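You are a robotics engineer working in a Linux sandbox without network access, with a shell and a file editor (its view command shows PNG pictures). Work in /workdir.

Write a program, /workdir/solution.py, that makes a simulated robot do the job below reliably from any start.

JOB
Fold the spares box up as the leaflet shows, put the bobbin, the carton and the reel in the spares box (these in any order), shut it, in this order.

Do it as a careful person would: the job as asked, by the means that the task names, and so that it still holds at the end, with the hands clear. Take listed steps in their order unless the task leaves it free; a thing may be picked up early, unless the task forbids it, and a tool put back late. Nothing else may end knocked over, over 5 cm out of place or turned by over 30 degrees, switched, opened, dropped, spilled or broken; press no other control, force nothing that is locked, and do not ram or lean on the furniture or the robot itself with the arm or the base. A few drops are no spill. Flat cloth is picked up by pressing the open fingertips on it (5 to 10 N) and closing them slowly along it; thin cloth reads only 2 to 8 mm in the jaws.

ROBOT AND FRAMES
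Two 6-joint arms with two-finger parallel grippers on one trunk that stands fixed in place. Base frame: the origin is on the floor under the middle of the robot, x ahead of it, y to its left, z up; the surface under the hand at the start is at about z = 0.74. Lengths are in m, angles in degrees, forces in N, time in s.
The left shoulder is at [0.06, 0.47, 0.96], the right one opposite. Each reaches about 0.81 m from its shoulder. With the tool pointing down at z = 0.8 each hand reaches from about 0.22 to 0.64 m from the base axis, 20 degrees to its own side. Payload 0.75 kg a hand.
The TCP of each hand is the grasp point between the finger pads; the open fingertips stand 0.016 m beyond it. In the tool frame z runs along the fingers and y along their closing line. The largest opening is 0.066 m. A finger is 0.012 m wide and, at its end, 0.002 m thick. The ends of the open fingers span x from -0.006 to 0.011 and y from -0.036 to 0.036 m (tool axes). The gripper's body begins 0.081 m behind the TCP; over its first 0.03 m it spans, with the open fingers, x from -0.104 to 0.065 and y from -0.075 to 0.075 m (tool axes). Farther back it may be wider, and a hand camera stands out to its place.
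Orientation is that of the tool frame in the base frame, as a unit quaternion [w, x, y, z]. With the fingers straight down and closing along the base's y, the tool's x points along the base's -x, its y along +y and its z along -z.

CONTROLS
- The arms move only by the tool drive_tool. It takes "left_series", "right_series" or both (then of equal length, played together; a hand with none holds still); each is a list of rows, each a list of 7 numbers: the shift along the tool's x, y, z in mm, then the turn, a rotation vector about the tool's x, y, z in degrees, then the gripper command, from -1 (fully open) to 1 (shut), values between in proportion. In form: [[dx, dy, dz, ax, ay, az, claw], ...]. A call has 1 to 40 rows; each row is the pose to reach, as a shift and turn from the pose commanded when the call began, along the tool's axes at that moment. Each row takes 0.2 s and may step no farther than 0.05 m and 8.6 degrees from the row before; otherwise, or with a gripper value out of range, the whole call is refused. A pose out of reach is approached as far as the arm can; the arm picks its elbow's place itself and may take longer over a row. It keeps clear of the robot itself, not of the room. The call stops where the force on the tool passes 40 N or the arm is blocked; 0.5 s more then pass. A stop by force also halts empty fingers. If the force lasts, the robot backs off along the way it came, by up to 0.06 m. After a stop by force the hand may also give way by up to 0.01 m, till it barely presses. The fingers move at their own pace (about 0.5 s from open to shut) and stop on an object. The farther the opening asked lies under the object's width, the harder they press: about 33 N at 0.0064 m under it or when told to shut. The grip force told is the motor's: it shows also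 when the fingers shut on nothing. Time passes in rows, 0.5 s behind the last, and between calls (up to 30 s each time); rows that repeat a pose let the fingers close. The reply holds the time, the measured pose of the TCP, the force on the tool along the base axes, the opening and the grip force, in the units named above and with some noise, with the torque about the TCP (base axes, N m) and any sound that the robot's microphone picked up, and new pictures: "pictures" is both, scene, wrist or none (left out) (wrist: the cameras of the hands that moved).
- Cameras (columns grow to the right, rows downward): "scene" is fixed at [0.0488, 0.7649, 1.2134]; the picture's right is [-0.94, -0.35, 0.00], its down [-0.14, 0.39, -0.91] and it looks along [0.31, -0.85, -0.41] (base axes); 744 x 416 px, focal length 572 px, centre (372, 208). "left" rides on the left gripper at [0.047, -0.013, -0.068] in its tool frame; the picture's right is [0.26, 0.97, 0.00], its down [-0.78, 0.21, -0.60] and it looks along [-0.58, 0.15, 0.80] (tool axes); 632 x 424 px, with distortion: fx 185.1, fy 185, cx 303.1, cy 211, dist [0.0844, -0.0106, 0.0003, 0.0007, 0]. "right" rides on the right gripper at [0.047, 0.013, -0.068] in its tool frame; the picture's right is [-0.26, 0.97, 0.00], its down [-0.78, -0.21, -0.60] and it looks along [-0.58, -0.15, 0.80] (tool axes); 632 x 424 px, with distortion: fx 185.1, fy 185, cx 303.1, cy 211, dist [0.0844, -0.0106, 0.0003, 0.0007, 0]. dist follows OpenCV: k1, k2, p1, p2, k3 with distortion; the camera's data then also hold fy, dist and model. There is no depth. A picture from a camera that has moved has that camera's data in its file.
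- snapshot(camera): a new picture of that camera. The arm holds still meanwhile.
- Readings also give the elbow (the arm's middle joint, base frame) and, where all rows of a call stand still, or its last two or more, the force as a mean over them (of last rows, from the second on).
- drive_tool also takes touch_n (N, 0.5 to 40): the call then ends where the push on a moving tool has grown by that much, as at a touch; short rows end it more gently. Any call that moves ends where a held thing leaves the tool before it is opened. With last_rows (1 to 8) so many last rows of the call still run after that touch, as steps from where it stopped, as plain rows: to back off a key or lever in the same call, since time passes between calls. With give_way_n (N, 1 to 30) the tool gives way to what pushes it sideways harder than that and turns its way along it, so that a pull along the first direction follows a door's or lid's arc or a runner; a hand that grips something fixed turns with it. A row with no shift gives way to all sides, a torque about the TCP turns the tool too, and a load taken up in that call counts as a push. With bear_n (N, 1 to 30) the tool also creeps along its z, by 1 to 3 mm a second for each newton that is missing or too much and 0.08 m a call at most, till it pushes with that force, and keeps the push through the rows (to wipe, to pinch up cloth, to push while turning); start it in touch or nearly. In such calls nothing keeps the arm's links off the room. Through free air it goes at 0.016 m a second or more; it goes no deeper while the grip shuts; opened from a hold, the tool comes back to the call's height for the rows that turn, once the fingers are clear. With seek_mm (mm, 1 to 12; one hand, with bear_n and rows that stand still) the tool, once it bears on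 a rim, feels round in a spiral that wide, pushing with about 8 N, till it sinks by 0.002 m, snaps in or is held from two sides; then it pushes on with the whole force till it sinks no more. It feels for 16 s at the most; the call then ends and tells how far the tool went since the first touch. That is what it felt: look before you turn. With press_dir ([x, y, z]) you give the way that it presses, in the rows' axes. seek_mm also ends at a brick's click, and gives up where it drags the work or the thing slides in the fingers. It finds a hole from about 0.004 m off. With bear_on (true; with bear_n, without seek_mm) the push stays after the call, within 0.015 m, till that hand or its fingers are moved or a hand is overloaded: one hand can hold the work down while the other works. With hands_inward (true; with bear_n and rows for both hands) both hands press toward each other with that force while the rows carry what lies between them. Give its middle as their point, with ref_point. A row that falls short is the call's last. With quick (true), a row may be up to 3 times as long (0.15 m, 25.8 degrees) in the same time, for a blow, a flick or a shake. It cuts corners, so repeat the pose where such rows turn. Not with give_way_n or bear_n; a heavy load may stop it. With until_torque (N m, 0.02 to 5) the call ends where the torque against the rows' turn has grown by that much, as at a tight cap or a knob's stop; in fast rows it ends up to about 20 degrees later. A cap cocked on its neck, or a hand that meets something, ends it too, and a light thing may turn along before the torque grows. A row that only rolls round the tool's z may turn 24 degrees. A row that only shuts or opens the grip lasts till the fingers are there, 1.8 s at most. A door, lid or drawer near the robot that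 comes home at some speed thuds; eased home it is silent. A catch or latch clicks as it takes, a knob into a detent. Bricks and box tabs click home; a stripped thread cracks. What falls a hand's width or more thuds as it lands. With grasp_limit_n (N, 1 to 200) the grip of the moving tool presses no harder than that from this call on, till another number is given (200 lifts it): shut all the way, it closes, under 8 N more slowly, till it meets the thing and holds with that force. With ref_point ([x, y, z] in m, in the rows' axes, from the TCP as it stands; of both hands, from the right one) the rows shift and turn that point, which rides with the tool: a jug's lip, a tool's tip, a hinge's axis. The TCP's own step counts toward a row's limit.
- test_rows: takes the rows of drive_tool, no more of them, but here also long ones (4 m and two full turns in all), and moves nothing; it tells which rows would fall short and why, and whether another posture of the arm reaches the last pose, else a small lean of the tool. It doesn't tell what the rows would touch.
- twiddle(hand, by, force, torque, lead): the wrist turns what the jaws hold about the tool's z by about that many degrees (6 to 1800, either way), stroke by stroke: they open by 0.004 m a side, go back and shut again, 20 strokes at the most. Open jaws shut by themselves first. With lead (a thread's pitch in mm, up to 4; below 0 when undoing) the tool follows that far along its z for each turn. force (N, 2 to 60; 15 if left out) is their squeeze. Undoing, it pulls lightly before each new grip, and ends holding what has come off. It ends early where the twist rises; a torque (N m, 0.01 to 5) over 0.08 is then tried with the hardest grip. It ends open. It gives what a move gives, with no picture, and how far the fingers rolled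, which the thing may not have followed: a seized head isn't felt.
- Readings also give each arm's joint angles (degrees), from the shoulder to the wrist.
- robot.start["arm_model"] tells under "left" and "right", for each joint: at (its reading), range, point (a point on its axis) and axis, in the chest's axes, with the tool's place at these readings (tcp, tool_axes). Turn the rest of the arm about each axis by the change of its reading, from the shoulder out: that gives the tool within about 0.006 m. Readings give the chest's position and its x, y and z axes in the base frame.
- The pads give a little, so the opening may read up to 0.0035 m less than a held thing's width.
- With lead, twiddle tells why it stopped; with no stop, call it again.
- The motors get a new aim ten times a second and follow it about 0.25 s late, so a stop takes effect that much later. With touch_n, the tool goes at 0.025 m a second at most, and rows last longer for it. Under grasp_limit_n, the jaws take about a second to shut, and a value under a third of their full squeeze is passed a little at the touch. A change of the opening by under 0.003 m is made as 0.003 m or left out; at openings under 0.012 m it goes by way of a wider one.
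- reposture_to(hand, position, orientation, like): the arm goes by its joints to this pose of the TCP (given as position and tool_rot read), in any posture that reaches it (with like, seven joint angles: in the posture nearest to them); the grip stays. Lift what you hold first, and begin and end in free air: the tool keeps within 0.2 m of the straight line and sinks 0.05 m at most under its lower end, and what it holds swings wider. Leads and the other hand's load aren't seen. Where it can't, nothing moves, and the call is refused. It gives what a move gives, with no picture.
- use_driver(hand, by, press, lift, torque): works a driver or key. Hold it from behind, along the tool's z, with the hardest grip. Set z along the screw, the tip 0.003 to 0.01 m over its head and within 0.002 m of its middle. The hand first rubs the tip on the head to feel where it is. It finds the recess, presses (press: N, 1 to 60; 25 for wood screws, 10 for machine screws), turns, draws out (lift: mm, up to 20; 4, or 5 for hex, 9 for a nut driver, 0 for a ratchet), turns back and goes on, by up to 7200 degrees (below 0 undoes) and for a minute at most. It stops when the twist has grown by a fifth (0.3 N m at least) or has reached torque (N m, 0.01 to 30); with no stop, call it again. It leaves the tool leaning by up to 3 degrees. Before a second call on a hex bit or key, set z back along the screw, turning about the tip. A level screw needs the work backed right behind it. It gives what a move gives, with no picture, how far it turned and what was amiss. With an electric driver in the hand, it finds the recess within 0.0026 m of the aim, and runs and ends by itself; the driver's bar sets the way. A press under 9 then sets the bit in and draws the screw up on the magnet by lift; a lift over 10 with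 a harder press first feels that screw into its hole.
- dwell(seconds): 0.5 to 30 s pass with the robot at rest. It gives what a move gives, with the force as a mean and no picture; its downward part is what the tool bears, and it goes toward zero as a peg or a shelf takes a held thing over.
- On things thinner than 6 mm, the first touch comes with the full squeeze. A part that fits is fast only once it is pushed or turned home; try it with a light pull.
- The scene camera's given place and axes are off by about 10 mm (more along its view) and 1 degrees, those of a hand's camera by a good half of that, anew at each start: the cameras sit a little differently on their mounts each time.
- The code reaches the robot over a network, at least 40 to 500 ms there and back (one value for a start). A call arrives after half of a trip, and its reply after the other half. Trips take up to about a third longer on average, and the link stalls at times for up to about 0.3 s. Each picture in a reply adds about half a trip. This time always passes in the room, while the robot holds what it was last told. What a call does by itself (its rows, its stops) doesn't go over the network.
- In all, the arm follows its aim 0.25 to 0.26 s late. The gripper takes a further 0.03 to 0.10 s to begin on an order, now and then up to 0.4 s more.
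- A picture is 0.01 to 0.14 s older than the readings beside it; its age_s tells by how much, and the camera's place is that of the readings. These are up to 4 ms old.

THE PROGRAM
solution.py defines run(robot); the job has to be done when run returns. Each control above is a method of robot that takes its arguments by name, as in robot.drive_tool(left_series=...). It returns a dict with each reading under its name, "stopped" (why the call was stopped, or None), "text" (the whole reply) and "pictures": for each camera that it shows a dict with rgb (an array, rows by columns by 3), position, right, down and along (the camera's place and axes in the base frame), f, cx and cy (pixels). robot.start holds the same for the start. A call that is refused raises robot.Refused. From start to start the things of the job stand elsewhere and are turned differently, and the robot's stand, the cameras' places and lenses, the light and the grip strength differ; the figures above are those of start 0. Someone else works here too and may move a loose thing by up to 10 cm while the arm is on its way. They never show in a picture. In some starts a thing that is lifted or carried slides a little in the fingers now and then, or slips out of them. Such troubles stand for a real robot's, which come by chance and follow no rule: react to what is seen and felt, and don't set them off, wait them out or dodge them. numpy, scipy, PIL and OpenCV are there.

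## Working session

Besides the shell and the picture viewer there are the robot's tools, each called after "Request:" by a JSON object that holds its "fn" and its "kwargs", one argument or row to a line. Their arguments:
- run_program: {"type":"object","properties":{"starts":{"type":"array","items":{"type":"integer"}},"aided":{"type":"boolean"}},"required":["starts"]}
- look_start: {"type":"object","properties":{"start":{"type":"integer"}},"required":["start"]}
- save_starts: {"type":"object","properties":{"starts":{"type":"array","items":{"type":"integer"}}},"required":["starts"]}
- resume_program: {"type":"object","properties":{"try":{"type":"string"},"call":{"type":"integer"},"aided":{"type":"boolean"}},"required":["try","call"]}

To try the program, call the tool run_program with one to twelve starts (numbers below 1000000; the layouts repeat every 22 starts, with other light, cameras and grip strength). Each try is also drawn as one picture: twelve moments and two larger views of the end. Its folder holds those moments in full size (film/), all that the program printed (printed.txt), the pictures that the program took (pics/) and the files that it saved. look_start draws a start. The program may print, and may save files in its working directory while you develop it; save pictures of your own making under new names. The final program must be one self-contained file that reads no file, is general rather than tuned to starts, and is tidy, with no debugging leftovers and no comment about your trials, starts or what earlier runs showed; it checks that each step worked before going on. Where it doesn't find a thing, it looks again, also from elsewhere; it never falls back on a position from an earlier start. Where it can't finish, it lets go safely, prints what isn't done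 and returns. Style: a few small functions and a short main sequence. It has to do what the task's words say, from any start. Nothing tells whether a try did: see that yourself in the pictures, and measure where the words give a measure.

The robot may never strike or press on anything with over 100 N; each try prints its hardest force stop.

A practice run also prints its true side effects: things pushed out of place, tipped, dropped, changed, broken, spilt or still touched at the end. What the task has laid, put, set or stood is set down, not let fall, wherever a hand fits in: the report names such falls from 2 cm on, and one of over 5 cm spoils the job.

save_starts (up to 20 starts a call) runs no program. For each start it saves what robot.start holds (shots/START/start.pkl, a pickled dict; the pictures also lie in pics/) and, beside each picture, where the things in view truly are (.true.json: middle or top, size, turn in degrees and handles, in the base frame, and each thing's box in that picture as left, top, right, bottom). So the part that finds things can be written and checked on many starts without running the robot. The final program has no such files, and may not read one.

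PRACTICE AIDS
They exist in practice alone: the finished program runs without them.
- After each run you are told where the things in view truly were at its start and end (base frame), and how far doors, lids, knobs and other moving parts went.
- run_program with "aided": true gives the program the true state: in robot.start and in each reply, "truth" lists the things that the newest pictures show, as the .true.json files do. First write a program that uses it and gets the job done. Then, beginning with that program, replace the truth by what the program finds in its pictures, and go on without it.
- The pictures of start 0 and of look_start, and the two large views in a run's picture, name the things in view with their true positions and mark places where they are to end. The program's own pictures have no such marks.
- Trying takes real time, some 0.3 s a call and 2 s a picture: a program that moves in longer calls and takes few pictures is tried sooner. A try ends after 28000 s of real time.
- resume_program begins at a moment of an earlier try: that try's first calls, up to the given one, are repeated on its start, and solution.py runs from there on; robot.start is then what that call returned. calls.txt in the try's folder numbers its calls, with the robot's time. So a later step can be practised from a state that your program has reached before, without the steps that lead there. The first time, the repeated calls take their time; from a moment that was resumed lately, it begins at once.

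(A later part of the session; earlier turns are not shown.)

```bash
cd /workdir; cat src/a_head.py src/b_arm.py src/c_box.py src/e_rig.py
```

```text
import contextlib
import itertools
import re

import cv2
import numpy as np
from scipy.optimize import least_squares
from scipy.spatial.transform import Rotation

X, Y, Z = np.eye(3)
LEFT, RIGHT = 1, -1
NAME = {LEFT: "left", RIGHT: "right"}
BENCH = 740.0
WIDE = 66.0


class Trouble(Exception):
    """A step did not work."""


def turn(vector):
    return Rotation.from_rotvec(vector, degrees=True).as_matrix()


def turn_of(matrix):
    return Rotation.from_matrix(matrix).as_rotvec(degrees=True)


def unit(vector):
    return np.asarray(vector, float) / np.linalg.norm(vector)


def cos(degrees):
    return np.cos(np.radians(degrees))


def sin(degrees):
    return np.sin(np.radians(degrees))


class Arm:
    """One arm: its kinematics, and rows that allow for its soft joints. Lengths in mm."""

    JOINTS = [0, 1, 3, 4, 5, 6]
    LAG = np.array([0.2, 1.0, 0.55, 0.35, 0.25, 0.35])
    SAG = np.array([0, 0.35, 0, 0, 0.2, 0])
    STIFFNESS = np.array([170, 250, 390, 70, 170, 15.0]) * 1000

    def __init__(self, side, start):
        self.name = NAME[side]
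        model, chest = start["arm_model"][self.name], np.array(start["chest position"])
        self.zero = np.array(model["at"])[self.JOINTS]
        self.range = np.array(model["range"])[self.JOINTS]
        self.points = (np.array(model["point"])[self.JOINTS] + chest) * 1000
        self.axes = np.array([unit(a) for a in np.array(model["axis"])[self.JOINTS]])
        self.tcp = (np.array(model["tcp"]) + chest) * 1000
        self.frame = turn(turn_of(np.array(model["tool_axes"]).T))
        self.errors = self.offsets, self.footing, self.mount = np.zeros((3, 6))
        self.heading = np.zeros(6)
        self.gap = WIDE
        self.read(start)
        self.command, self.adrift = self.told, False
        self.relax()

    def forward(self, joints):
        """Place, axes and Jacobian of the tool."""
        R, t, points, axes = np.eye(3), np.zeros(3), [], []
        for point, axis, step in zip(self.points, self.axes, turn(self.axes * (joints - self.zero)[:, None])):
            points.append(R @ point + t)
            axes.append(R @ axis)
            R, t = R @ step, R @ (point - step @ point) + t
        p = R @ self.tcp + t
        return p, R @ self.frame, np.vstack([np.cross(axes, p - points).T, np.transpose(axes)])

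    def inverse(self, p, R, joints):
        """Joint angles near the given ones for this pose, and whether they reach it."""
        joints, weight = np.array(joints, float), np.repeat([1, 200], 3)
        for _ in range(40):
            here, axes, J = self.forward(joints)
            miss = np.r_[p - here, np.radians(turn_of(R @ axes.T))] * weight
            if np.abs(miss).max() < 0.02:
                break
            J = J * weight[:, None]
            step = np.degrees(np.linalg.solve(J.T @ J + np.eye(6), J.T @ miss))
            joints += step * min(1, 15 / np.abs(step).max())
        free = np.all(joints > self.range[:, 0] + 3) and np.all(joints < self.range[:, 1] - 3)
        return joints, np.abs(miss).max() < 0.3 and free and joints[2] > 25

    def read(self, reply):
        w, x, y, z = reply[self.name + "_tool_rot"]
        self.told = np.array(reply[self.name + "_position"]) * 1000, Rotation.from_quat([x, y, z, w]).as_matrix()
        self.joints = self.inverse(*self.told, np.array(reply[self.name + "_joint angles"])[self.JOINTS])[0]
        self.width = reply[self.name + "_gripper_width"] * 1000

    def relax(self):
        """Plans on from where the arm has got to."""
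        self.aim, self.force, self.bias = self.joints + self.offsets, np.zeros(3), np.zeros(6)

    def trim(self):
        """Makes up for how far the arm is off its aim, until its next swing."""
        self.bias = self.bias + np.clip(self.aim - self.offsets - self.joints, -0.8, 0.8)

    def anchor(self):
        """After a row has fallen short, reckons the commanded pose from where the arm rests in free air."""
        if self.adrift:
            self.command, self.adrift = self.forward(self.joints + self.LAG * self.heading - self.SAG)[:2], False

    def correct(self, errors):
        """Takes over how far the joints, the arm's footing and the camera's mount are off."""
        self.aim = self.aim + errors[0] - self.offsets
        self.errors = self.offsets, self.footing, self.mount = errors

    def true(self, joints, footing):
        p, R, _ = self.forward(joints)
        tilt = turn(footing[3:])
        return tilt @ (p - self.points[1]) + self.points[1] + footing[:3], tilt @ R

    def pose(self):
        return self.true(self.joints + self.offsets, self.footing)

    def aimed(self):
        return self.true(self.aim, self.footing)

    def stretch(self, p, R, *_):
        """How far the wrist is from the shoulder at a waypoint."""
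        return np.linalg.norm(p - 200 * R[:, 2] - self.points[1])

    def posture(self, p, R):
        """The natural joint angles for a pose."""
        wrist = p - 200 * R[:, 2] - self.points[1]
        for roll in (0, -110, 110):
            joints = self.inverse(p, R, [np.degrees(np.arctan2(wrist[1], wrist[0])), 30, 80, 0, 70, roll])[0]
            joints[3:] = (joints[3:] + 180) % 360 - 180
            if joints[4] < 0:
                joints[3:] = (joints[3:] * [1, -1, 1] + [0, 180, 0]) % 360 - 180
            joints, ok = self.inverse(p, R, joints)
            if ok:
                return joints
        raise Trouble(f"a pose is out of the {self.name} arm's reach")

    def line(self, joints, p, R, count=1, pace=25):
        """Joint angles along a straight line to a pose."""
        here, axes, _ = self.forward(joints)
        angle, steps = turn_of(axes.T @ R), []
        count = int(np.ceil(max(count, np.linalg.norm(p - here) / pace, np.linalg.norm(angle) / 7) - 1e-3))
        for share in np.arange(1, count + 1) / count:
            joints, ok = self.inverse(here + (p - here) * share, axes @ turn(angle * share), joints)
            if not ok:
                raise Trouble(f"a path is out of the {self.name} arm's reach")
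            steps.append(joints)
        return steps

    def swing(self, joints, p, R, count):
        """Joint angles along an even swing of the joints to a pose."""
        goal = self.posture(p, R)
        probe = [self.forward(between)[:2] for between in np.linspace(joints, goal, 9)]
        count = max(count, *(8 * max(np.linalg.norm(b[0] - a[0]) / 40, np.linalg.norm(turn_of(a[1].T @ b[1])) / 7.3)
                             for a, b in zip(probe, probe[1:])))
        return np.linspace(joints, goal, int(np.ceil(count)) + 1)[1:]

    def plan(self, path, pace, swing):
        """Commanded poses and gaps that take the true tool through waypoints (place, axes, gap, force)."""
        commands, level = [], turn(-self.footing[3:])
        if swing:
            self.bias = np.zeros(6)
        for p, R, gap, force in path:
            p, R = level @ (p - self.points[1] - self.footing[:3]) + self.points[1], level @ R
            count = max(np.linalg.norm(force - self.force) / 6, abs(gap - self.gap) / 20, 1)
            steps = self.swing(self.aim, p, R, count) if swing else self.line(self.aim, p, R, count, pace)
            for done, joints in enumerate(steps, 1):
                share = done / len(steps)
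                self.heading = np.clip(self.heading + (joints - self.aim) / 0.3, -1, 1)
                self.aim = joints
                torque = self.forward(joints)[2][:3].T @ (self.force + (force - self.force) * share)
                lead = self.LAG * self.heading - self.SAG + self.bias + np.degrees(torque / self.STIFFNESS)
                place, axes, _ = self.forward(joints - self.offsets + lead)
                before = commands[-1] if commands else self.command
                shift, angle = place - before[0], turn_of(before[1].T @ axes)
                parts = int(max(np.linalg.norm(shift) / 49, np.linalg.norm(angle) / 8.5)) + 1
                for part in np.arange(1, parts + 1) / parts:
                    commands.append((before[0] + shift * part, before[1] @ turn(angle * part), self.gap + (gap - self.gap) * share))
            self.gap, self.force = gap, force
        return commands

    def rows(self, commands):
        p0, R0 = self.command
        self.command = commands[-1][:2]
        return [np.r_[R0.T @ (p - p0), turn_of(R0.T @ R), np.clip(1 - 2 * gap / WIDE, -1, 1)].tolist() for p, R, gap in commands]


def blank():
    """The panels of the flat blank: parent, direction from the hinge and outline, which begins on the hinge.

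    The box's own frame has its origin in the middle of the floor, u toward the lid and v to the left.
    """
    def whole(*half):
        return [*half, *((u, -v) for u, v in half[::-1])]

    table = {
        "floor": (None, X, whole((-66.4, 76.3), (66.6, 76.3))),
        "front wall": ("floor", -X, whole((-66.4, 77.5), (-112, 77.5))),
        "wall top": ("front wall", -X, whole((-112, 73.5), (-118.5, 73.5))),
        "inner wall": ("wall top", -X, whole((-118.5, 73.4), (-161.2, 70.6))),
        "back wall": ("floor", X, whole((66.6, 76.4), (112, 76.4))),
        "lid": ("back wall", X, whole((112, 72.6), (235, 72.6))),
        "flap": ("lid", X, whole((235, 67.7), (271.7, 55.4))),
    }
    for s, name in NAME.items():
        for part, parent, out, outline in (
                (" side", "floor", Y, [(-63.2, 76.3), (63.2, 76.3), (63.2, 121.3), (-63.2, 121.3)]),
                (" front ear", name + " side", -X, [(-63.2, 79.9), (-121.9, 79.7), (-121.9, 109.2), (-102, 119.3), (-63.2, 119.3)]),
                (" back ear", name + " side", X, [(63.2, 79.9), (115.6, 79.9), (115.6, 109.6), (95.3, 119.6), (63.2, 119.6)]),
                (" wing", "lid", Y, [(117.8, 72), (119.3, 79), (125, 87.9), (138.3, 98.6), (158.2, 109), (213.9, 109), (228.4, 72)]),
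                (" tab", "inner wall", -X, [(-161.2, 25.5), (-164.2, 26), (-164.2, 59.8), (-161.2, 60.2)])):
            table[name + part] = parent, out * [1, s, 1], [(u, s * v) for u, v in outline]
    return table


class Panel:
    """A panel's hinge, and points along both rims of its board."""

    def __init__(self, parent, out, outline):
        self.parent, self.axis, self.pivot = parent, np.cross(out, Z), np.array([*outline[0], 1.5])
        corners = np.array(outline, float)
        rim = np.vstack([np.linspace(a, b, int(np.linalg.norm(b - a) / 10) + 1, endpoint=False)
                         for a, b in zip(corners, np.roll(corners, -1, 0))])
        self.points = np.vstack([np.c_[rim, np.full(len(rim), z)] for z in (0.0, 3.0)])


PANELS = {name: Panel(*entry) for name, entry in blank().items()}
HINGES = [name for name in PANELS if name != "floor" and "tab" not in name]


class Box:
    """Where the box lies, and how far each of its creases is folded."""

    def __init__(self, place, axes, angles):
        self.place, self.axes, self.angles = np.array(place, float), axes, dict(angles)

    @staticmethod
    def lying(x, y, yaw, angles=()):
        return Box([x, y, BENCH], turn(Z * yaw), angles)

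    @property
    def spot(self):
        """Its x, y and turn on the bench."""
        return np.r_[self.place[:2], turn_of(self.axes)[2]]

    def local(self, points):
        return (points - self.place) @ self.axes

    def world(self, point):
        return self.place + self.axes @ point

    def folded(self, angles):
        return Box(self.place, self.axes, {**self.angles, **angles})

    def changed(self, step):
        """The box after a shift, a turn and a change of each hinge's angle."""
        angles = {name: self.angles.get(name, 0) + change for name, change in zip(HINGES, step[6:])}
        return Box(self.place + step[:3], turn(step[3:6]) @ self.axes, angles)

    def frames(self):
        frames = {None: (self.axes, self.place)}
        folds = turn([panel.axis * self.angles.get(name, 0) for name, panel in PANELS.items()])
        for (name, panel), fold in zip(PANELS.items(), folds):
            R, t = frames[panel.parent]
            frames[name] = R @ fold, t + R @ (panel.pivot - fold @ panel.pivot)
        return frames

    def solids(self):
        frames = self.frames()
        return {name: panel.points @ frames[name][0].T + frames[name][1] for name, panel in PANELS.items()}

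    def motions(self, name, points, frames):
        """How points of a panel move with each number of a step."""
        motions = np.zeros((len(points), 6 + len(HINGES), 3))
        motions[:, :3] = np.eye(3)
        motions[:, 3:6] = np.radians(np.cross(np.eye(3), (points - self.place)[:, None]))
        while name:
            panel, (R, t) = PANELS[name], frames[name]
            if name in HINGES:
                motions[:, 6 + HINGES.index(name)] = np.radians(np.cross(R @ panel.axis, points - R @ panel.pivot - t))
            name = panel.parent
        return motions
def lean(side, inward, ahead=0, camera=-X):
    """Tool axes with the fingers leaning toward the box's middle and ahead, and the camera on the given side."""
    z = turn(Y * -ahead) @ [0, -side * sin(inward), -cos(inward)]
    x = unit(camera - z * (camera @ z))
    return np.column_stack([x, np.cross(z, x), z])


class Rig:
    """The robot's two arms and cameras, and what is known of the box and the items."""

    def __init__(self, robot):
        self.robot = robot
        self.arms = {side: Arm(side, robot.start) for side in NAME}
        self.box = Box.lying(330, 0, 0)
        self.items, self.unsettled, self.bench, self.clicks = {}, set(), {}, 0
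        self.depth, self.lane, self.near = None, 0, LEFT

    def at(self, tip, R, gap, finger=0, force=(0, 0, 0)):
        """A waypoint for a fingertip (finger 1 or -1) or the point between both, given in the box's frame."""
        R = self.box.axes @ R
        return self.box.world(tip) - R @ [0, finger * gap / 2, 16], R, gap, self.box.axes @ force

    def note(self, reply):
        for arm in self.arms.values():
            arm.read(reply)
        self.clicks += bool(re.search("heard.*click", reply["text"]))

    def move(self, paths, pace=25, hold=0, swing=False, loaded=False, **options):
        """Takes one hand or both through waypoints, at so many mm a row."""
        plans = {side: self.arms[side].plan(path, pace, swing) for side, path in paths.items()}
        count = max(map(len, plans.values())) + hold
        plans = {side: plan + plan[-1:] * (count - len(plan)) for side, plan in plans.items()}
        done = 0
        while done < count:
            reply = self.robot.drive_tool(**{NAME[side] + "_series": self.arms[side].rows(plan[done:done + 40])
                                             for side, plan in plans.items()}, **options)
            self.note(reply)
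            why = reply["stopped"]
            short = [arm for arm in self.arms.values() if arm.name + " hand out of reach" in reply["text"]]
            for arm in self.arms.values() if why else short:
                arm.command, arm.adrift = arm.told, not why
            if short or why and (loaded or "held thing" not in why):
                raise Trouble(why or "a pose is out of reach")
            done += int(re.search(r"row (\d+)", why).group(1)) if why else 40

    def settle(self, goals):
        """Moves to waypoints in free air and trims the arms there, for fine work close by."""
        self.move({side: [goal] for side, goal in goals.items()}, pace=15, hold=1)
        for side in goals:
            self.arms[side].trim()

    def wait(self, seconds):
        self.note(self.robot.dwell(seconds=seconds))

    def fly(self, goals, height=70, hold=0):
        """Takes off any push and lifts the fingertips to this height, then swings the arms to their goals."""
        lifts = {}
        for side in goals:
            arm = self.arms[side]
            p, R = arm.aimed()
            rise = BENCH + height - p[2] - 16 * R[2, 2] + abs(R[2, 1]) * arm.gap / 2
            if rise > 3:
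                steps = (0, 2, rise) if arm.force.any() else (rise,)
                lifts[side] = [(p + Z * step, R, arm.gap, np.zeros(3)) for step in steps]
        if lifts:
            self.move(lifts, pace=30)
        self.move({side: [goal] for side, goal in goals.items()}, swing=True, hold=hold)

    def park(self, sides=NAME):
        """Takes the hands up beside the box, from where they see it."""
        self.fly({s: self.at((10, s * 130, 110), lean(s, 25, -10), WIDE) for s in sides}, hold=1)
        for side in sides:
            self.arms[side].anchor()

    def let_go(self):
        """Sets down what is carried, opens what is gripped and draws each low hand back the way its fingers point."""
        for side, arm in self.arms.items():
            arm.relax()
            p, R = arm.aimed()
            if arm.gap == 0 and arm.width > 14:
                with contextlib.suppress(Trouble):
                    self.move({side: [(np.r_[p[:2], BENCH + 18], R, 0, np.zeros(3))]}, pace=5, touch_n=6)
                arm.relax()
                p, R = arm.aimed()
            arm.gap, gap = arm.width, min(WIDE, arm.width + 16) if arm.width > 1 else 0
            if p[2] < BENCH + 115:
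                with contextlib.suppress(Trouble):
                    self.move({side: [(p - R[:, 2] * back, R, gap, np.zeros(3)) for back in (0, 50)]}, pace=12)
                arm.relax()

    def views(self, sides=NAME):
        views = [View(self.robot.snapshot(camera=NAME[side])["pictures"][NAME[side]], self.arms[side]) for side in sides]
        for side, view in zip(sides, views):
            if side not in self.bench:
                self.bench[side] = view.bench_colour()
            view.balance(self.bench[side])
        return views
```

Request:
{"fn": "resume_program", "kwargs": {
  "try": "057_start75",
  "call": 339,
  "aided": true
}}

```text
start 75: the program ran to its end; ended at 749 s after 24 calls; force stops 0; side effects: none; picture: runs/060_start75/film.png
truly, at the start (base frame, m): spares box middle [0.32, -0.062, 0.741], turned -105.0 degrees; bobbin middle [0.414, 0.096, 0.749], turned -72.0 degrees; spares box inside top [0.322, -0.062, 0.743], turned -105.0 degrees; carton middle [0.553, 0.052, 0.748], turned -173.0 degrees; reel middle [0.284, -0.242, 0.749], turned 171.0 degrees; spares box right lid wing middle [0.467, -0.193, 0.741], turned to 0.0 degrees (shut 90.0, open 0.0); spares box right back ear middle [0.38, -0.18, 0.741], turned to 0.0 degrees (shut 90.0, open 0.0); spares box lid middle [0.487, -0.107, 0.741], turned to -0.0 degrees (shut 90.0, open 0.0); spares box right side middle [0.294, -0.157, 0.741], turned to -0.0 degrees (shut 90.0, open 0.0); spares box back wall middle [0.406, -0.085, 0.741], turned to -0.0 degrees (shut 90.0, open 0.0); spares box lid flap middle [0.564, -0.128, 0.741], turned to 0.0 degrees (shut 90.0, open 0.0); spares box left front ear middle [0.258, 0.058, 0.741], turned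 to -0.0 degrees (shut 90.0, open 0.0); spares box left side middle [0.346, 0.034, 0.741], turned to -0.0 degrees (shut 90.0, open 0.0); spares box front wall middle [0.234, -0.038, 0.741], turned to -0.0 degrees (shut 90.0, open 0.0); spares box left lid wing middle [0.513, -0.022, 0.741], turned to 0.0 degrees (shut 90.0, open 0.0); spares box wall top middle [0.209, -0.031, 0.741], turned to -0.0 degrees (shut 90.0, open 0.0)
truly, at the end (base frame, m): spares box inside top [0.363, -0.035, 0.743], turned -93.0 degrees; spares box left side middle [0.365, 0.041, 0.764], turned to 90.0 degrees (shut 90.0, open 0.0); spares box left lid wing middle [0.369, 0.034, 0.767], turned to 99.9 degrees (shut 90.0, open 0.0); spares box right side middle [0.358, -0.112, 0.764], turned to 89.8 degrees (shut 90.0, open 0.0); spares box right lid wing middle [0.363, -0.104, 0.767], turned to 100.4 degrees (shut 90.0, open 0.0); spares box lid middle [0.368, -0.035, 0.784], turned to 95.2 degrees (shut 90.0, open 0.0); spares box wall top middle [0.298, -0.032, 0.787], turned to 84.4 degrees (shut 90.0, open 0.0); spares box back wall middle [0.429, -0.038, 0.764], turned to 87.4 degrees (shut 90.0, open 0.0); spares box lid flap middle [0.306, -0.033, 0.763], turned to 84.4 degrees (shut 90.0, open 0.0); spares box inner wall middle [0.302, -0.033, 0.765], turned to 94.6 degrees (shut 90.0, open 0.0); spares box front wall middle [0.295, -0.032, 0.764], turned to 89.4 degrees (shut 90.0, open 0.0); box leaflet middle [0.726, -0.089, 0.873], turned -86.0 degrees
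truly, parts that move: spares box right lid wing turns from 90 (shut) to 0 (open) degrees: 0 at the start, 0 to 172 on the way, 100.4 at the end; spares box right back ear turns from 90 (shut) to 0 (open) degrees: 0 at the start, -7.5 to 153 on the way, 89.4 at the end; spares box lid turns from 90 (shut) to 0 (open) degrees: -0 at the start, -0.5 to 95.7 on the way, 95.2 at the end; spares box right side turns from 90 (shut) to 0 (open) degrees: -0 at the start, -0 to 138.1 on the way, 89.8 at the end; spares box back wall turns from 90 (shut) to 0 (open) degrees: -0 at the start, -1.4 to 90.7 on the way, 87.4 at the end; spares box lid flap turns from 90 (shut) to 0 (open) degrees: 0 at the start, 0 to 126.7 on the way, 84.4 at the end; spares box left front ear turns from 90 (shut) to 0 (open) degrees: -0 at the start, -4.2 to 154.1 on the way, 89.6 at the end; spares box left side turns from 90 (shut) to 0 (open) degrees: -0 at the start, -0 to 136.5 on the way, 90 at the end
The box is folded, filled and shut.
```

```bash
cd /workdir; tail -n 40 runs/060_start75/log.txt | cut -c1-220; cat src/f_look.py src/g_spot.py
```

```text
resume 339 700.6 701.4
== shut  (resume at 339) spot 363 -37 -2
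340 t704 fly<shut l:e[1 -1 4]F[-2 5 2]w0.0 r:e[0 1 -2]F[-9 -2 1]w0.0 WT=84 FW=89 RW=101 IW=95 LFE=90 RFE=90 LS=90 lid=16 RBE=91 RS=89 flap=65 bobbin=(331,-7,752,179,0) carton=(383,-15,751,178,0) reel=(357,-70,752,79,0) 
  see [160] d[0 0 -1] err[-0.2 -0.6 -0.7] 
343 t707 settle<shut l:e[2 -2 5]F[-2 3 2]w0.0 LBE=91 
344 t709 shut l:e[2 0 1]F[-4 6 19]w0.0  
345 t712 shut r:e[-2 -2 -7]F[11 7 -4]w0.0 BW=60 
346 t713 shut r:e[0 0 -6]F[11 6 -3]w0.0 lid=20 BW=67 
347 t714 shut r:e[1 0 -4]F[10 6 -2]w0.0 BW=85 
348 t716 shut r:e[3 -1 -1]F[8 5 -2]w0.0 lid=32 BW=91 
349 t718 shut r:e[3 1 2]F[7 6 0]w0.0 lid=45 LW=100 
350 t719 shut l:e[2 0 1]F[0 0 13]w0.0 r:e[4 0 4]F[8 5 0]w0.0 flap=76 
351 t720 shut l:e[2 0 0]F[-4 5 15]w0.0 r:e[8 1 9]F[10 4 2]w0.0 flap=99 
352 t722 shut l:e[1 1 0]F[4 -10 11]w0.0 r:e[3 3 10]F[6 1 6]w0.0 lid=53 flap=102 
353 t724 shut l:e[1 2 0]F[3 -10 10]w0.0 r:e[-2 1 -3]F[4 2 3]w0.0 lid=76 
354 t725 shut l:e[0 3 -1]F[0 -7 11]w0.0 r:e[-2 0 -5]F[4 3 5]w0.0 flap=94 lid=86 
355 t727 shut l:e[-3 0 -3]F[-4 8 1]w0.0  
356 t730 shut l:e[-2 6 -7]F[-1 0 11]w0.0 r:e[-3 1 -4]F[-6 -5 6]w0.0 flap=85 lid=95 
357 t736 wait<shut  
358 t738 shut r:e[1 0 -2]F[-2 0 -4]w0.0  
359 t740 shut l:e[-1 2 -7]F[0 0 -4]w0.0  
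360 t746 wait<shut  
361 t748 fly<park l:e[-1 1 -2]F[5 -6 -3]w65.7 r:e[1 -1 -2]F[7 3 -2]w65.7 BW=87 
  item carton not found in 2 views
  item bobbin not found in 2 views
  item reel not found in 2 views
  see [330] d[1 2 0] err[-1.  -0.1 -0.3] lid:92/95 BW:88/87
PRINT The box is folded, filled and shut.
def survey(rig):
    """Looks at the flat blank from all round, to find it and the items and to calibrate the arms.

    Chooses the lane in which the box is worked on so that the items have room on the bench beside it.
    """
    def look_from(u, v, z, inward, ahead, toward):
        rig.fly({s: rig.at((u, s * v, z), lean(s, inward, ahead, toward * [1, s, 1]), WIDE) for s in NAME}, hold=1)
        return rig.views()

    rig.box = Box.lying(330, 0, 0)
    views = look_from(30, 140, 200, 10, 0, -X)
    box = search(views, rig.box)
    rig.box = Box.lying(np.clip(box.place[0], 300, 340), np.clip(box.place[1], -40, 40), 0)
    for pose in ((20, 105, 150, 35, -12, -X), (70, 120, 150, 15, 28, -X), (50, 130, 95, 38, -10, Y),
                 (-10, 150, 160, 0, 10, Y), (10, 110, 160, 20, -15, X)):
        views += look_from(*pose)
    rig.box, agree = calibrate(views, box)
    if not agree:
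        raise Trouble("the views of the flat box do not agree")
    rig.depth = bench_map(views)
    note_items(rig, views)
    rig.lane = np.clip(bench_edge(rig.depth) - 220, -45, 25)
    rig.near = LEFT if rig.lane > 0 else RIGHT


def note_items(rig, views):
    for name in SIZES:
        found = find_item(views, name, rig.depth)
        if found:
            rig.items[name] = found


def track(rig, views, expected):
    """Brings the box up to date from these views; expected has the creases that may have changed much."""
    loose = [name for name, angle in rig.box.angles.items() if angle > 5 and name not in ("wall top", "inner wall")]
    doubt = np.r_[8, 8, 0, 0, 0, 3, [8 if name in expected else 4 if name in loose else 0.5 for name in HINGES]]
    box, count, _ = fit(views, refold(views, rig.box, expected), doubt)
    if count < 50 * len(views) or search(views, box) is not box:
        doubt[:6] *= 3
        for guess in (box, rig.box, rig.box.folded(expected)):
            other, support, _ = fit(views, refold(views, search(views, guess), expected), doubt, (36, 28, 20, 14, 9, 6, 4, 3, 3))
            if support > count:
                box, count = other, support
    if count < 30 * len(views):
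        raise Trouble("the box is not seen")
    rig.box = box


def look(rig, sides=NAME, expected={}):
    """A look just before touching the box. If it is no longer where it was, the step has to begin again."""
    before = rig.box.spot
    track(rig, rig.views(sides), expected)
    if np.any(np.abs(rig.box.spot - before) > (15, 15, 7)):
        raise Trouble("the box has moved")


def check(rig, wanted={}):
    """Draws both hands back and sees that creases stand as wanted (least, usual, most)."""
    rig.park()
    views = rig.views()
    note_items(rig, views)
    track(rig, views, {name: usual for name, (_, usual, _) in wanted.items()})
    for name, (least, _, most) in wanted.items():
        if not least <= rig.box.angles[name] <= most:
            raise Trouble(f"the {name} stands at {rig.box.angles[name]:.0f} degrees")


def achieve(rig, step, *details, tries=8):
    """Does a step, and does it again after a fresh look where it goes wrong."""
    for attempt in range(tries):
        try:
            if attempt and step is not survey:
                check(rig)
            return step(rig, *details)
        except Trouble as why:
            reason = f"{' '.join(map(str, (step.__name__, *details)))}: {why}"
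            print("Went wrong:", reason)
            rig.let_go()
    raise Trouble(reason)
def way_to(rig, x, waypoints):
    """Both hands' paths as they go along with the box until it lies straight in its lane, this far ahead."""
    start, spot, paths = rig.box.spot, np.array([x, rig.lane, 0]), {side: [] for side in NAME}
    for between in np.linspace(start, spot, int(np.max(np.abs(spot - start) / (10, 10, 3))) + 2)[1:]:
        rig.box = Box.lying(*between, rig.box.angles)
        for side in NAME:
            paths[side].append(waypoints(side))
    return paths


def arrived(rig, x, within=8):
    return np.all(np.abs(rig.box.spot - (x, rig.lane, 0)) < (within, within, within / 2))


def slide_out(rig, x):
    """Slides the blank along under both hands' fingertips."""
    def tip(side, u, z, press=0):
        v, least = (99, 5) if rig.box.angles.get(NAME[side] + " side", 0) < 11 else (25, 28)
        far = np.linalg.norm((rig.box.world((u, side * v, 0)) - rig.arms[side].points[1])[:2])
        return rig.at((u, side * v, z), lean(side, np.clip((far - 490) / 4, least, 38)), 0, force=Z * -press)

    for _ in range(4):
        u = {s: next((u for u in (85, 45, 0) if rig.arms[s].stretch(*tip(s, u, 3)) < 560), -45) for s in NAME}
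        rig.fly({s: tip(s, u[s], 60) for s in NAME})
        look(rig)
        rig.move({s: [tip(s, u[s], 8), tip(s, u[s], 3), tip(s, u[s], 3, 10)] for s in NAME}, hold=1)
        paths = way_to(rig, x, lambda s: tip(s, u[s], 3, 10))
        for side, path in paths.items():
            drag = 7 * unit(path[-1][0] - rig.arms[side].aimed()[0])
            paths[side] = [(p, R, gap, force + drag) for p, R, gap, force in path]
        rig.move(paths, hold=1)
        for arm in rig.arms.values():
            arm.relax()
        check(rig)
        if arrived(rig, x):
            return
    raise Trouble("the blank does not follow the fingers")


def wall(rig, side, gap, z=24, v=76.3, ahead=0, tilt=0, press=0):
    """A waypoint for gripping a side wall. The box may be tilted about its front edge, or its back edge as that is drawn nearer."""
    pivot, T = np.array([66.5 * np.sign(tilt), 0, 1.5]), turn(Y * tilt)
    tip = pivot + T @ ([35, side * v, z] - pivot) - X * 0.75 * max(tilt, 0)
    return rig.at(tip, T @ lean(side, 0, ahead), gap, force=Z * -press)


def grip_walls(rig, ahead=0):
    v = 76.3 + 30 * np.mean([cos(rig.box.angles[name + " side"]) for name in NAME.values()])
    rig.fly({s: wall(rig, s, 44, 72, v, ahead) for s in NAME})
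    look(rig)
    rig.move({s: [wall(rig, s, 44, 60, v, ahead), wall(rig, s, 44, 24, v, ahead), wall(rig, s, 0, ahead=ahead)] for s in NAME}, hold=1)
    if not all(0.8 < arm.width < 6 for arm in rig.arms.values()):
        raise Trouble("the side walls are not in the fingers")


def carry(rig, x, ahead=0):
    rig.move(way_to(rig, x, lambda side: wall(rig, side, 0, ahead=ahead)), hold=1)


def rock(rig, angle, seconds, ahead=0):
    """Tilts the box by its side walls, so that the bench folds the flat panel behind that edge."""
    tilts = np.linspace(0, angle, int(abs(angle) / 6) + 2)
    rig.move({s: [wall(rig, s, 0, ahead=ahead, tilt=tilt) for tilt in tilts[1:]] for s in NAME}, hold=1)
    rig.wait(seconds)
    rig.move({s: [wall(rig, s, 0, ahead=ahead, tilt=tilt) for tilt in tilts[-2::-1]] + [wall(rig, s, 0, 22, ahead=ahead)] for s in NAME})


def release_walls(rig, sides=NAME, ahead=0):
    rig.move({s: [wall(rig, s, gap, z, v, ahead) for gap, z, v in ((0, 24, 76.3), (32, 24, 78), (32, 72, 80))] for s in sides})


def bring(rig, x):
    """Brings the box to lie straight in its lane, this far ahead, unless it does so already."""
    if arrived(rig, x, 16):
        return
    if min(rig.box.angles.get(name + " side", 0) for name in NAME.values()) < 60:
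        return slide_out(rig, x)
    ahead = 30 * (rig.box.angles.get("back wall", 0) > 15 or rig.box.place[0] > 380)
    grip_walls(rig, ahead)
    carry(rig, x, ahead)
    release_walls(rig, ahead=ahead)
    check(rig)
    if not arrived(rig, x, 12):
        raise Trouble("the box did not come along")
```

Request:
{"fn": "resume_program", "kwargs": {
  "try": "057_start66",
  "call": 310,
  "aided": true
}}

```text
start 66: the program ran to its end; ended at 647 s after 24 calls; force stops 0; side effects: none; picture: runs/061_start66/film.png
truly, at the start (base frame, m): spares box middle [0.295, 0.066, 0.741], turned -120.0 degrees; bobbin middle [0.475, 0.286, 0.749], turned 149.0 degrees; spares box inside top [0.297, 0.065, 0.743], turned -120.0 degrees; carton middle [0.437, 0.209, 0.748], turned -83.0 degrees; reel middle [0.265, -0.218, 0.749], turned 119.0 degrees; spares box right back ear middle [0.323, -0.064, 0.741], turned to 0.0 degrees (shut 90.0, open 0.0); spares box right lid wing middle [0.404, -0.098, 0.741], turned to 0.0 degrees (shut 90.0, open 0.0); spares box back wall middle [0.373, 0.022, 0.741], turned to -0.0 degrees (shut 90.0, open 0.0); spares box lid middle [0.446, -0.02, 0.741], turned to -0.0 degrees (shut 90.0, open 0.0); spares box right side middle [0.246, -0.02, 0.741], turned to -0.0 degrees (shut 90.0, open 0.0); spares box lid flap middle [0.515, -0.06, 0.741], turned to 0.0 degrees (shut 90.0, open 0.0); spares box left side middle [0.345, 0.152, 0.741], turned to -0.0 degrees (shut 90.0, open 0.0); spares box left lid wing middle [0.492, 0.056, 0.741], turned to 0.0 degrees (shut 90.0, open 0.0); spares box left back ear middle [0.421, 0.108, 0.741], turned to 0.0 degrees (shut 90.0, open 0.0); spares box left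 front ear middle [0.265, 0.198, 0.741], turned to -0.0 degrees (shut 90.0, open 0.0); spares box front wall middle [0.218, 0.11, 0.741], turned to -0.0 degrees (shut 90.0, open 0.0)
truly, at the end (base frame, m): spares box inside top [0.367, 0.03, 0.743], turned -88.0 degrees; spares box right side middle [0.367, -0.047, 0.764], turned to 89.9 degrees (shut 90.0, open 0.0); spares box left side middle [0.363, 0.106, 0.764], turned to 89.8 degrees (shut 90.0, open 0.0); spares box right lid wing middle [0.372, -0.039, 0.767], turned to 99.4 degrees (shut 90.0, open 0.0); spares box left lid wing middle [0.368, 0.099, 0.767], turned to 99.0 degrees (shut 90.0, open 0.0); spares box lid middle [0.372, 0.03, 0.783], turned to 95.5 degrees (shut 90.0, open 0.0); spares box wall top middle [0.301, 0.028, 0.787], turned to 87.2 degrees (shut 90.0, open 0.0); spares box back wall middle [0.433, 0.032, 0.764], turned to 87.5 degrees (shut 90.0, open 0.0); spares box lid flap middle [0.31, 0.028, 0.762], turned to 84.1 degrees (shut 90.0, open 0.0); spares box inner wall middle [0.305, 0.028, 0.765], turned to 91.9 degrees (shut 90.0, open 0.0); spares box front wall middle [0.298, 0.028, 0.764], turned to 89.4 degrees (shut 90.0, open 0.0); box leaflet middle [0.726, -0.006, 0.873], turned -92.0 degrees
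truly, parts that move: spares box right back ear turns from 90 (shut) to 0 (open) degrees: 0 at the start, -3.7 to 154.6 on the way, 90 at the end; spares box right lid wing turns from 90 (shut) to 0 (open) degrees: 0 at the start, 0 to 172 on the way, 99.4 at the end; spares box back wall turns from 90 (shut) to 0 (open) degrees: -0 at the start, -1.2 to 90.7 on the way, 87.5 at the end; spares box lid turns from 90 (shut) to 0 (open) degrees: -0 at the start, -0.3 to 95.6 on the way, 95.5 at the end; spares box right side turns from 90 (shut) to 0 (open) degrees: -0 at the start, -0 to 136.2 on the way, 89.9 at the end; spares box lid flap turns from 90 (shut) to 0 (open) degrees: 0 at the start, 0 to 126.1 on the way, 84.1 at the end; spares box left side turns from 90 (shut) to 0 (open) degrees: -0 at the start, -0 to 137.1 on the way, 89.8 at the end; spares box left lid wing turns from 90 (shut) to 0 (open) degrees: 0 at the start, 0 to 172 on the way, 99 at the end
The box is folded, filled and shut.
```

Request:
{"fn": "resume_program", "kwargs": {
  "try": "057_start71",
  "call": 340,
  "aided": true
}}

```text
start 71: the program ran to its end; ended at 773 s after 24 calls; force stops 0; side effects: none; picture: runs/062_start71/film.png
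truly, at the start (base frame, m): spares box middle [0.301, 0.076, 0.741], turned -110.0 degrees; bobbin middle [0.317, 0.292, 0.749], turned -86.0 degrees; spares box inside top [0.302, 0.075, 0.743], turned -110.0 degrees; carton middle [0.511, 0.257, 0.748], turned -52.0 degrees; reel middle [0.408, -0.142, 0.749], turned -59.0 degrees; spares box right side middle [0.267, -0.018, 0.741], turned to -0.0 degrees (shut 90.0, open 0.0); spares box right back ear middle [0.351, -0.047, 0.741], turned to 0.0 degrees (shut 90.0, open 0.0); spares box right front ear middle [0.181, 0.013, 0.741], turned to -0.0 degrees (shut 90.0, open 0.0); spares box back wall middle [0.385, 0.046, 0.741], turned to -0.0 degrees (shut 90.0, open 0.0); spares box right lid wing middle [0.437, -0.067, 0.741], turned to 0.0 degrees (shut 90.0, open 0.0); spares box front wall middle [0.217, 0.106, 0.741], turned to -0.0 degrees (shut 90.0, open 0.0); spares box lid middle [0.464, 0.018, 0.741], turned to -0.0 degrees (shut 90.0, open 0.0); spares box wall top middle [0.192, 0.115, 0.741], turned to -0.0 degrees (shut 90.0, open 0.0); spares box left side middle [0.334, 0.169, 0.741], turned to -0.0 degrees (shut 90.0, open 0.0); spares box inner wall middle [0.168, 0.123, 0.741], turned to 0.0 degrees (shut 90.0, open 0.0); spares box left back ear middle [0.418, 0.139, 0.741], turned to 0.0 degrees (shut 90.0, open 0.0)
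truly, at the end (base frame, m): spares box middle [0.381, 0.024, 0.741], turned -88.0 degrees; spares box inside top [0.383, 0.024, 0.743], turned -88.0 degrees; spares box right side middle [0.384, -0.053, 0.764], turned to 89.8 degrees (shut 90.0, open 0.0); spares box right lid wing middle [0.389, -0.045, 0.767], turned to 100.3 degrees (shut 90.0, open 0.0); spares box left side middle [0.379, 0.1, 0.764], turned to 89.7 degrees (shut 90.0, open 0.0); spares box left lid wing middle [0.384, 0.094, 0.767], turned to 96.9 degrees (shut 90.0, open 0.0); spares box right front ear middle [0.32, -0.026, 0.764], turned to 89.6 degrees (shut 90.0, open 0.0); spares box lid middle [0.388, 0.024, 0.784], turned to 95.0 degrees (shut 90.0, open 0.0); spares box wall top middle [0.318, 0.022, 0.787], turned to 84.9 degrees (shut 90.0, open 0.0); spares box lid flap middle [0.326, 0.022, 0.763], turned to 84.7 degrees (shut 90.0, open 0.0); spares box back wall middle [0.449, 0.026, 0.764], turned to 87.4 degrees (shut 90.0, open 0.0); spares box inner wall middle [0.322, 0.022, 0.765], turned to 94.2 degrees (shut 90.0, open 0.0); spares box front wall middle [0.315, 0.022, 0.764], turned to 89.4 degrees (shut 90.0, open 0.0); box leaflet middle [0.728, 0.053, 0.873], turned -87.0 degrees
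truly, parts that move: spares box right side turns from 90 (shut) to 0 (open) degrees: -0 at the start, -0 to 138.4 on the way, 89.8 at the end; spares box right back ear turns from 90 (shut) to 0 (open) degrees: 0 at the start, -8.2 to 152.4 on the way, 89.4 at the end; spares box right front ear turns from 90 (shut) to 0 (open) degrees: -0 at the start, -8.2 to 154.2 on the way, 89.6 at the end; spares box back wall turns from 90 (shut) to 0 (open) degrees: -0 at the start, -2.4 to 90.6 on the way, 87.4 at the end; spares box right lid wing turns from 90 (shut) to 0 (open) degrees: 0 at the start, 0 to 172 on the way, 100.3 at the end; spares box front wall turns from 90 (shut) to 0 (open) degrees: -0 at the start, -0 to 90.8 on the way, 89.4 at the end; spares box lid turns from 90 (shut) to 0 (open) degrees: -0 at the start, -0.6 to 95.1 on the way, 95 at the end; spares box wall top turns from 90 (shut) to 0 (open) degrees: -0 at the start, -0 to 98 on the way, 84.9 at the end
The box is folded, filled and shut.
```

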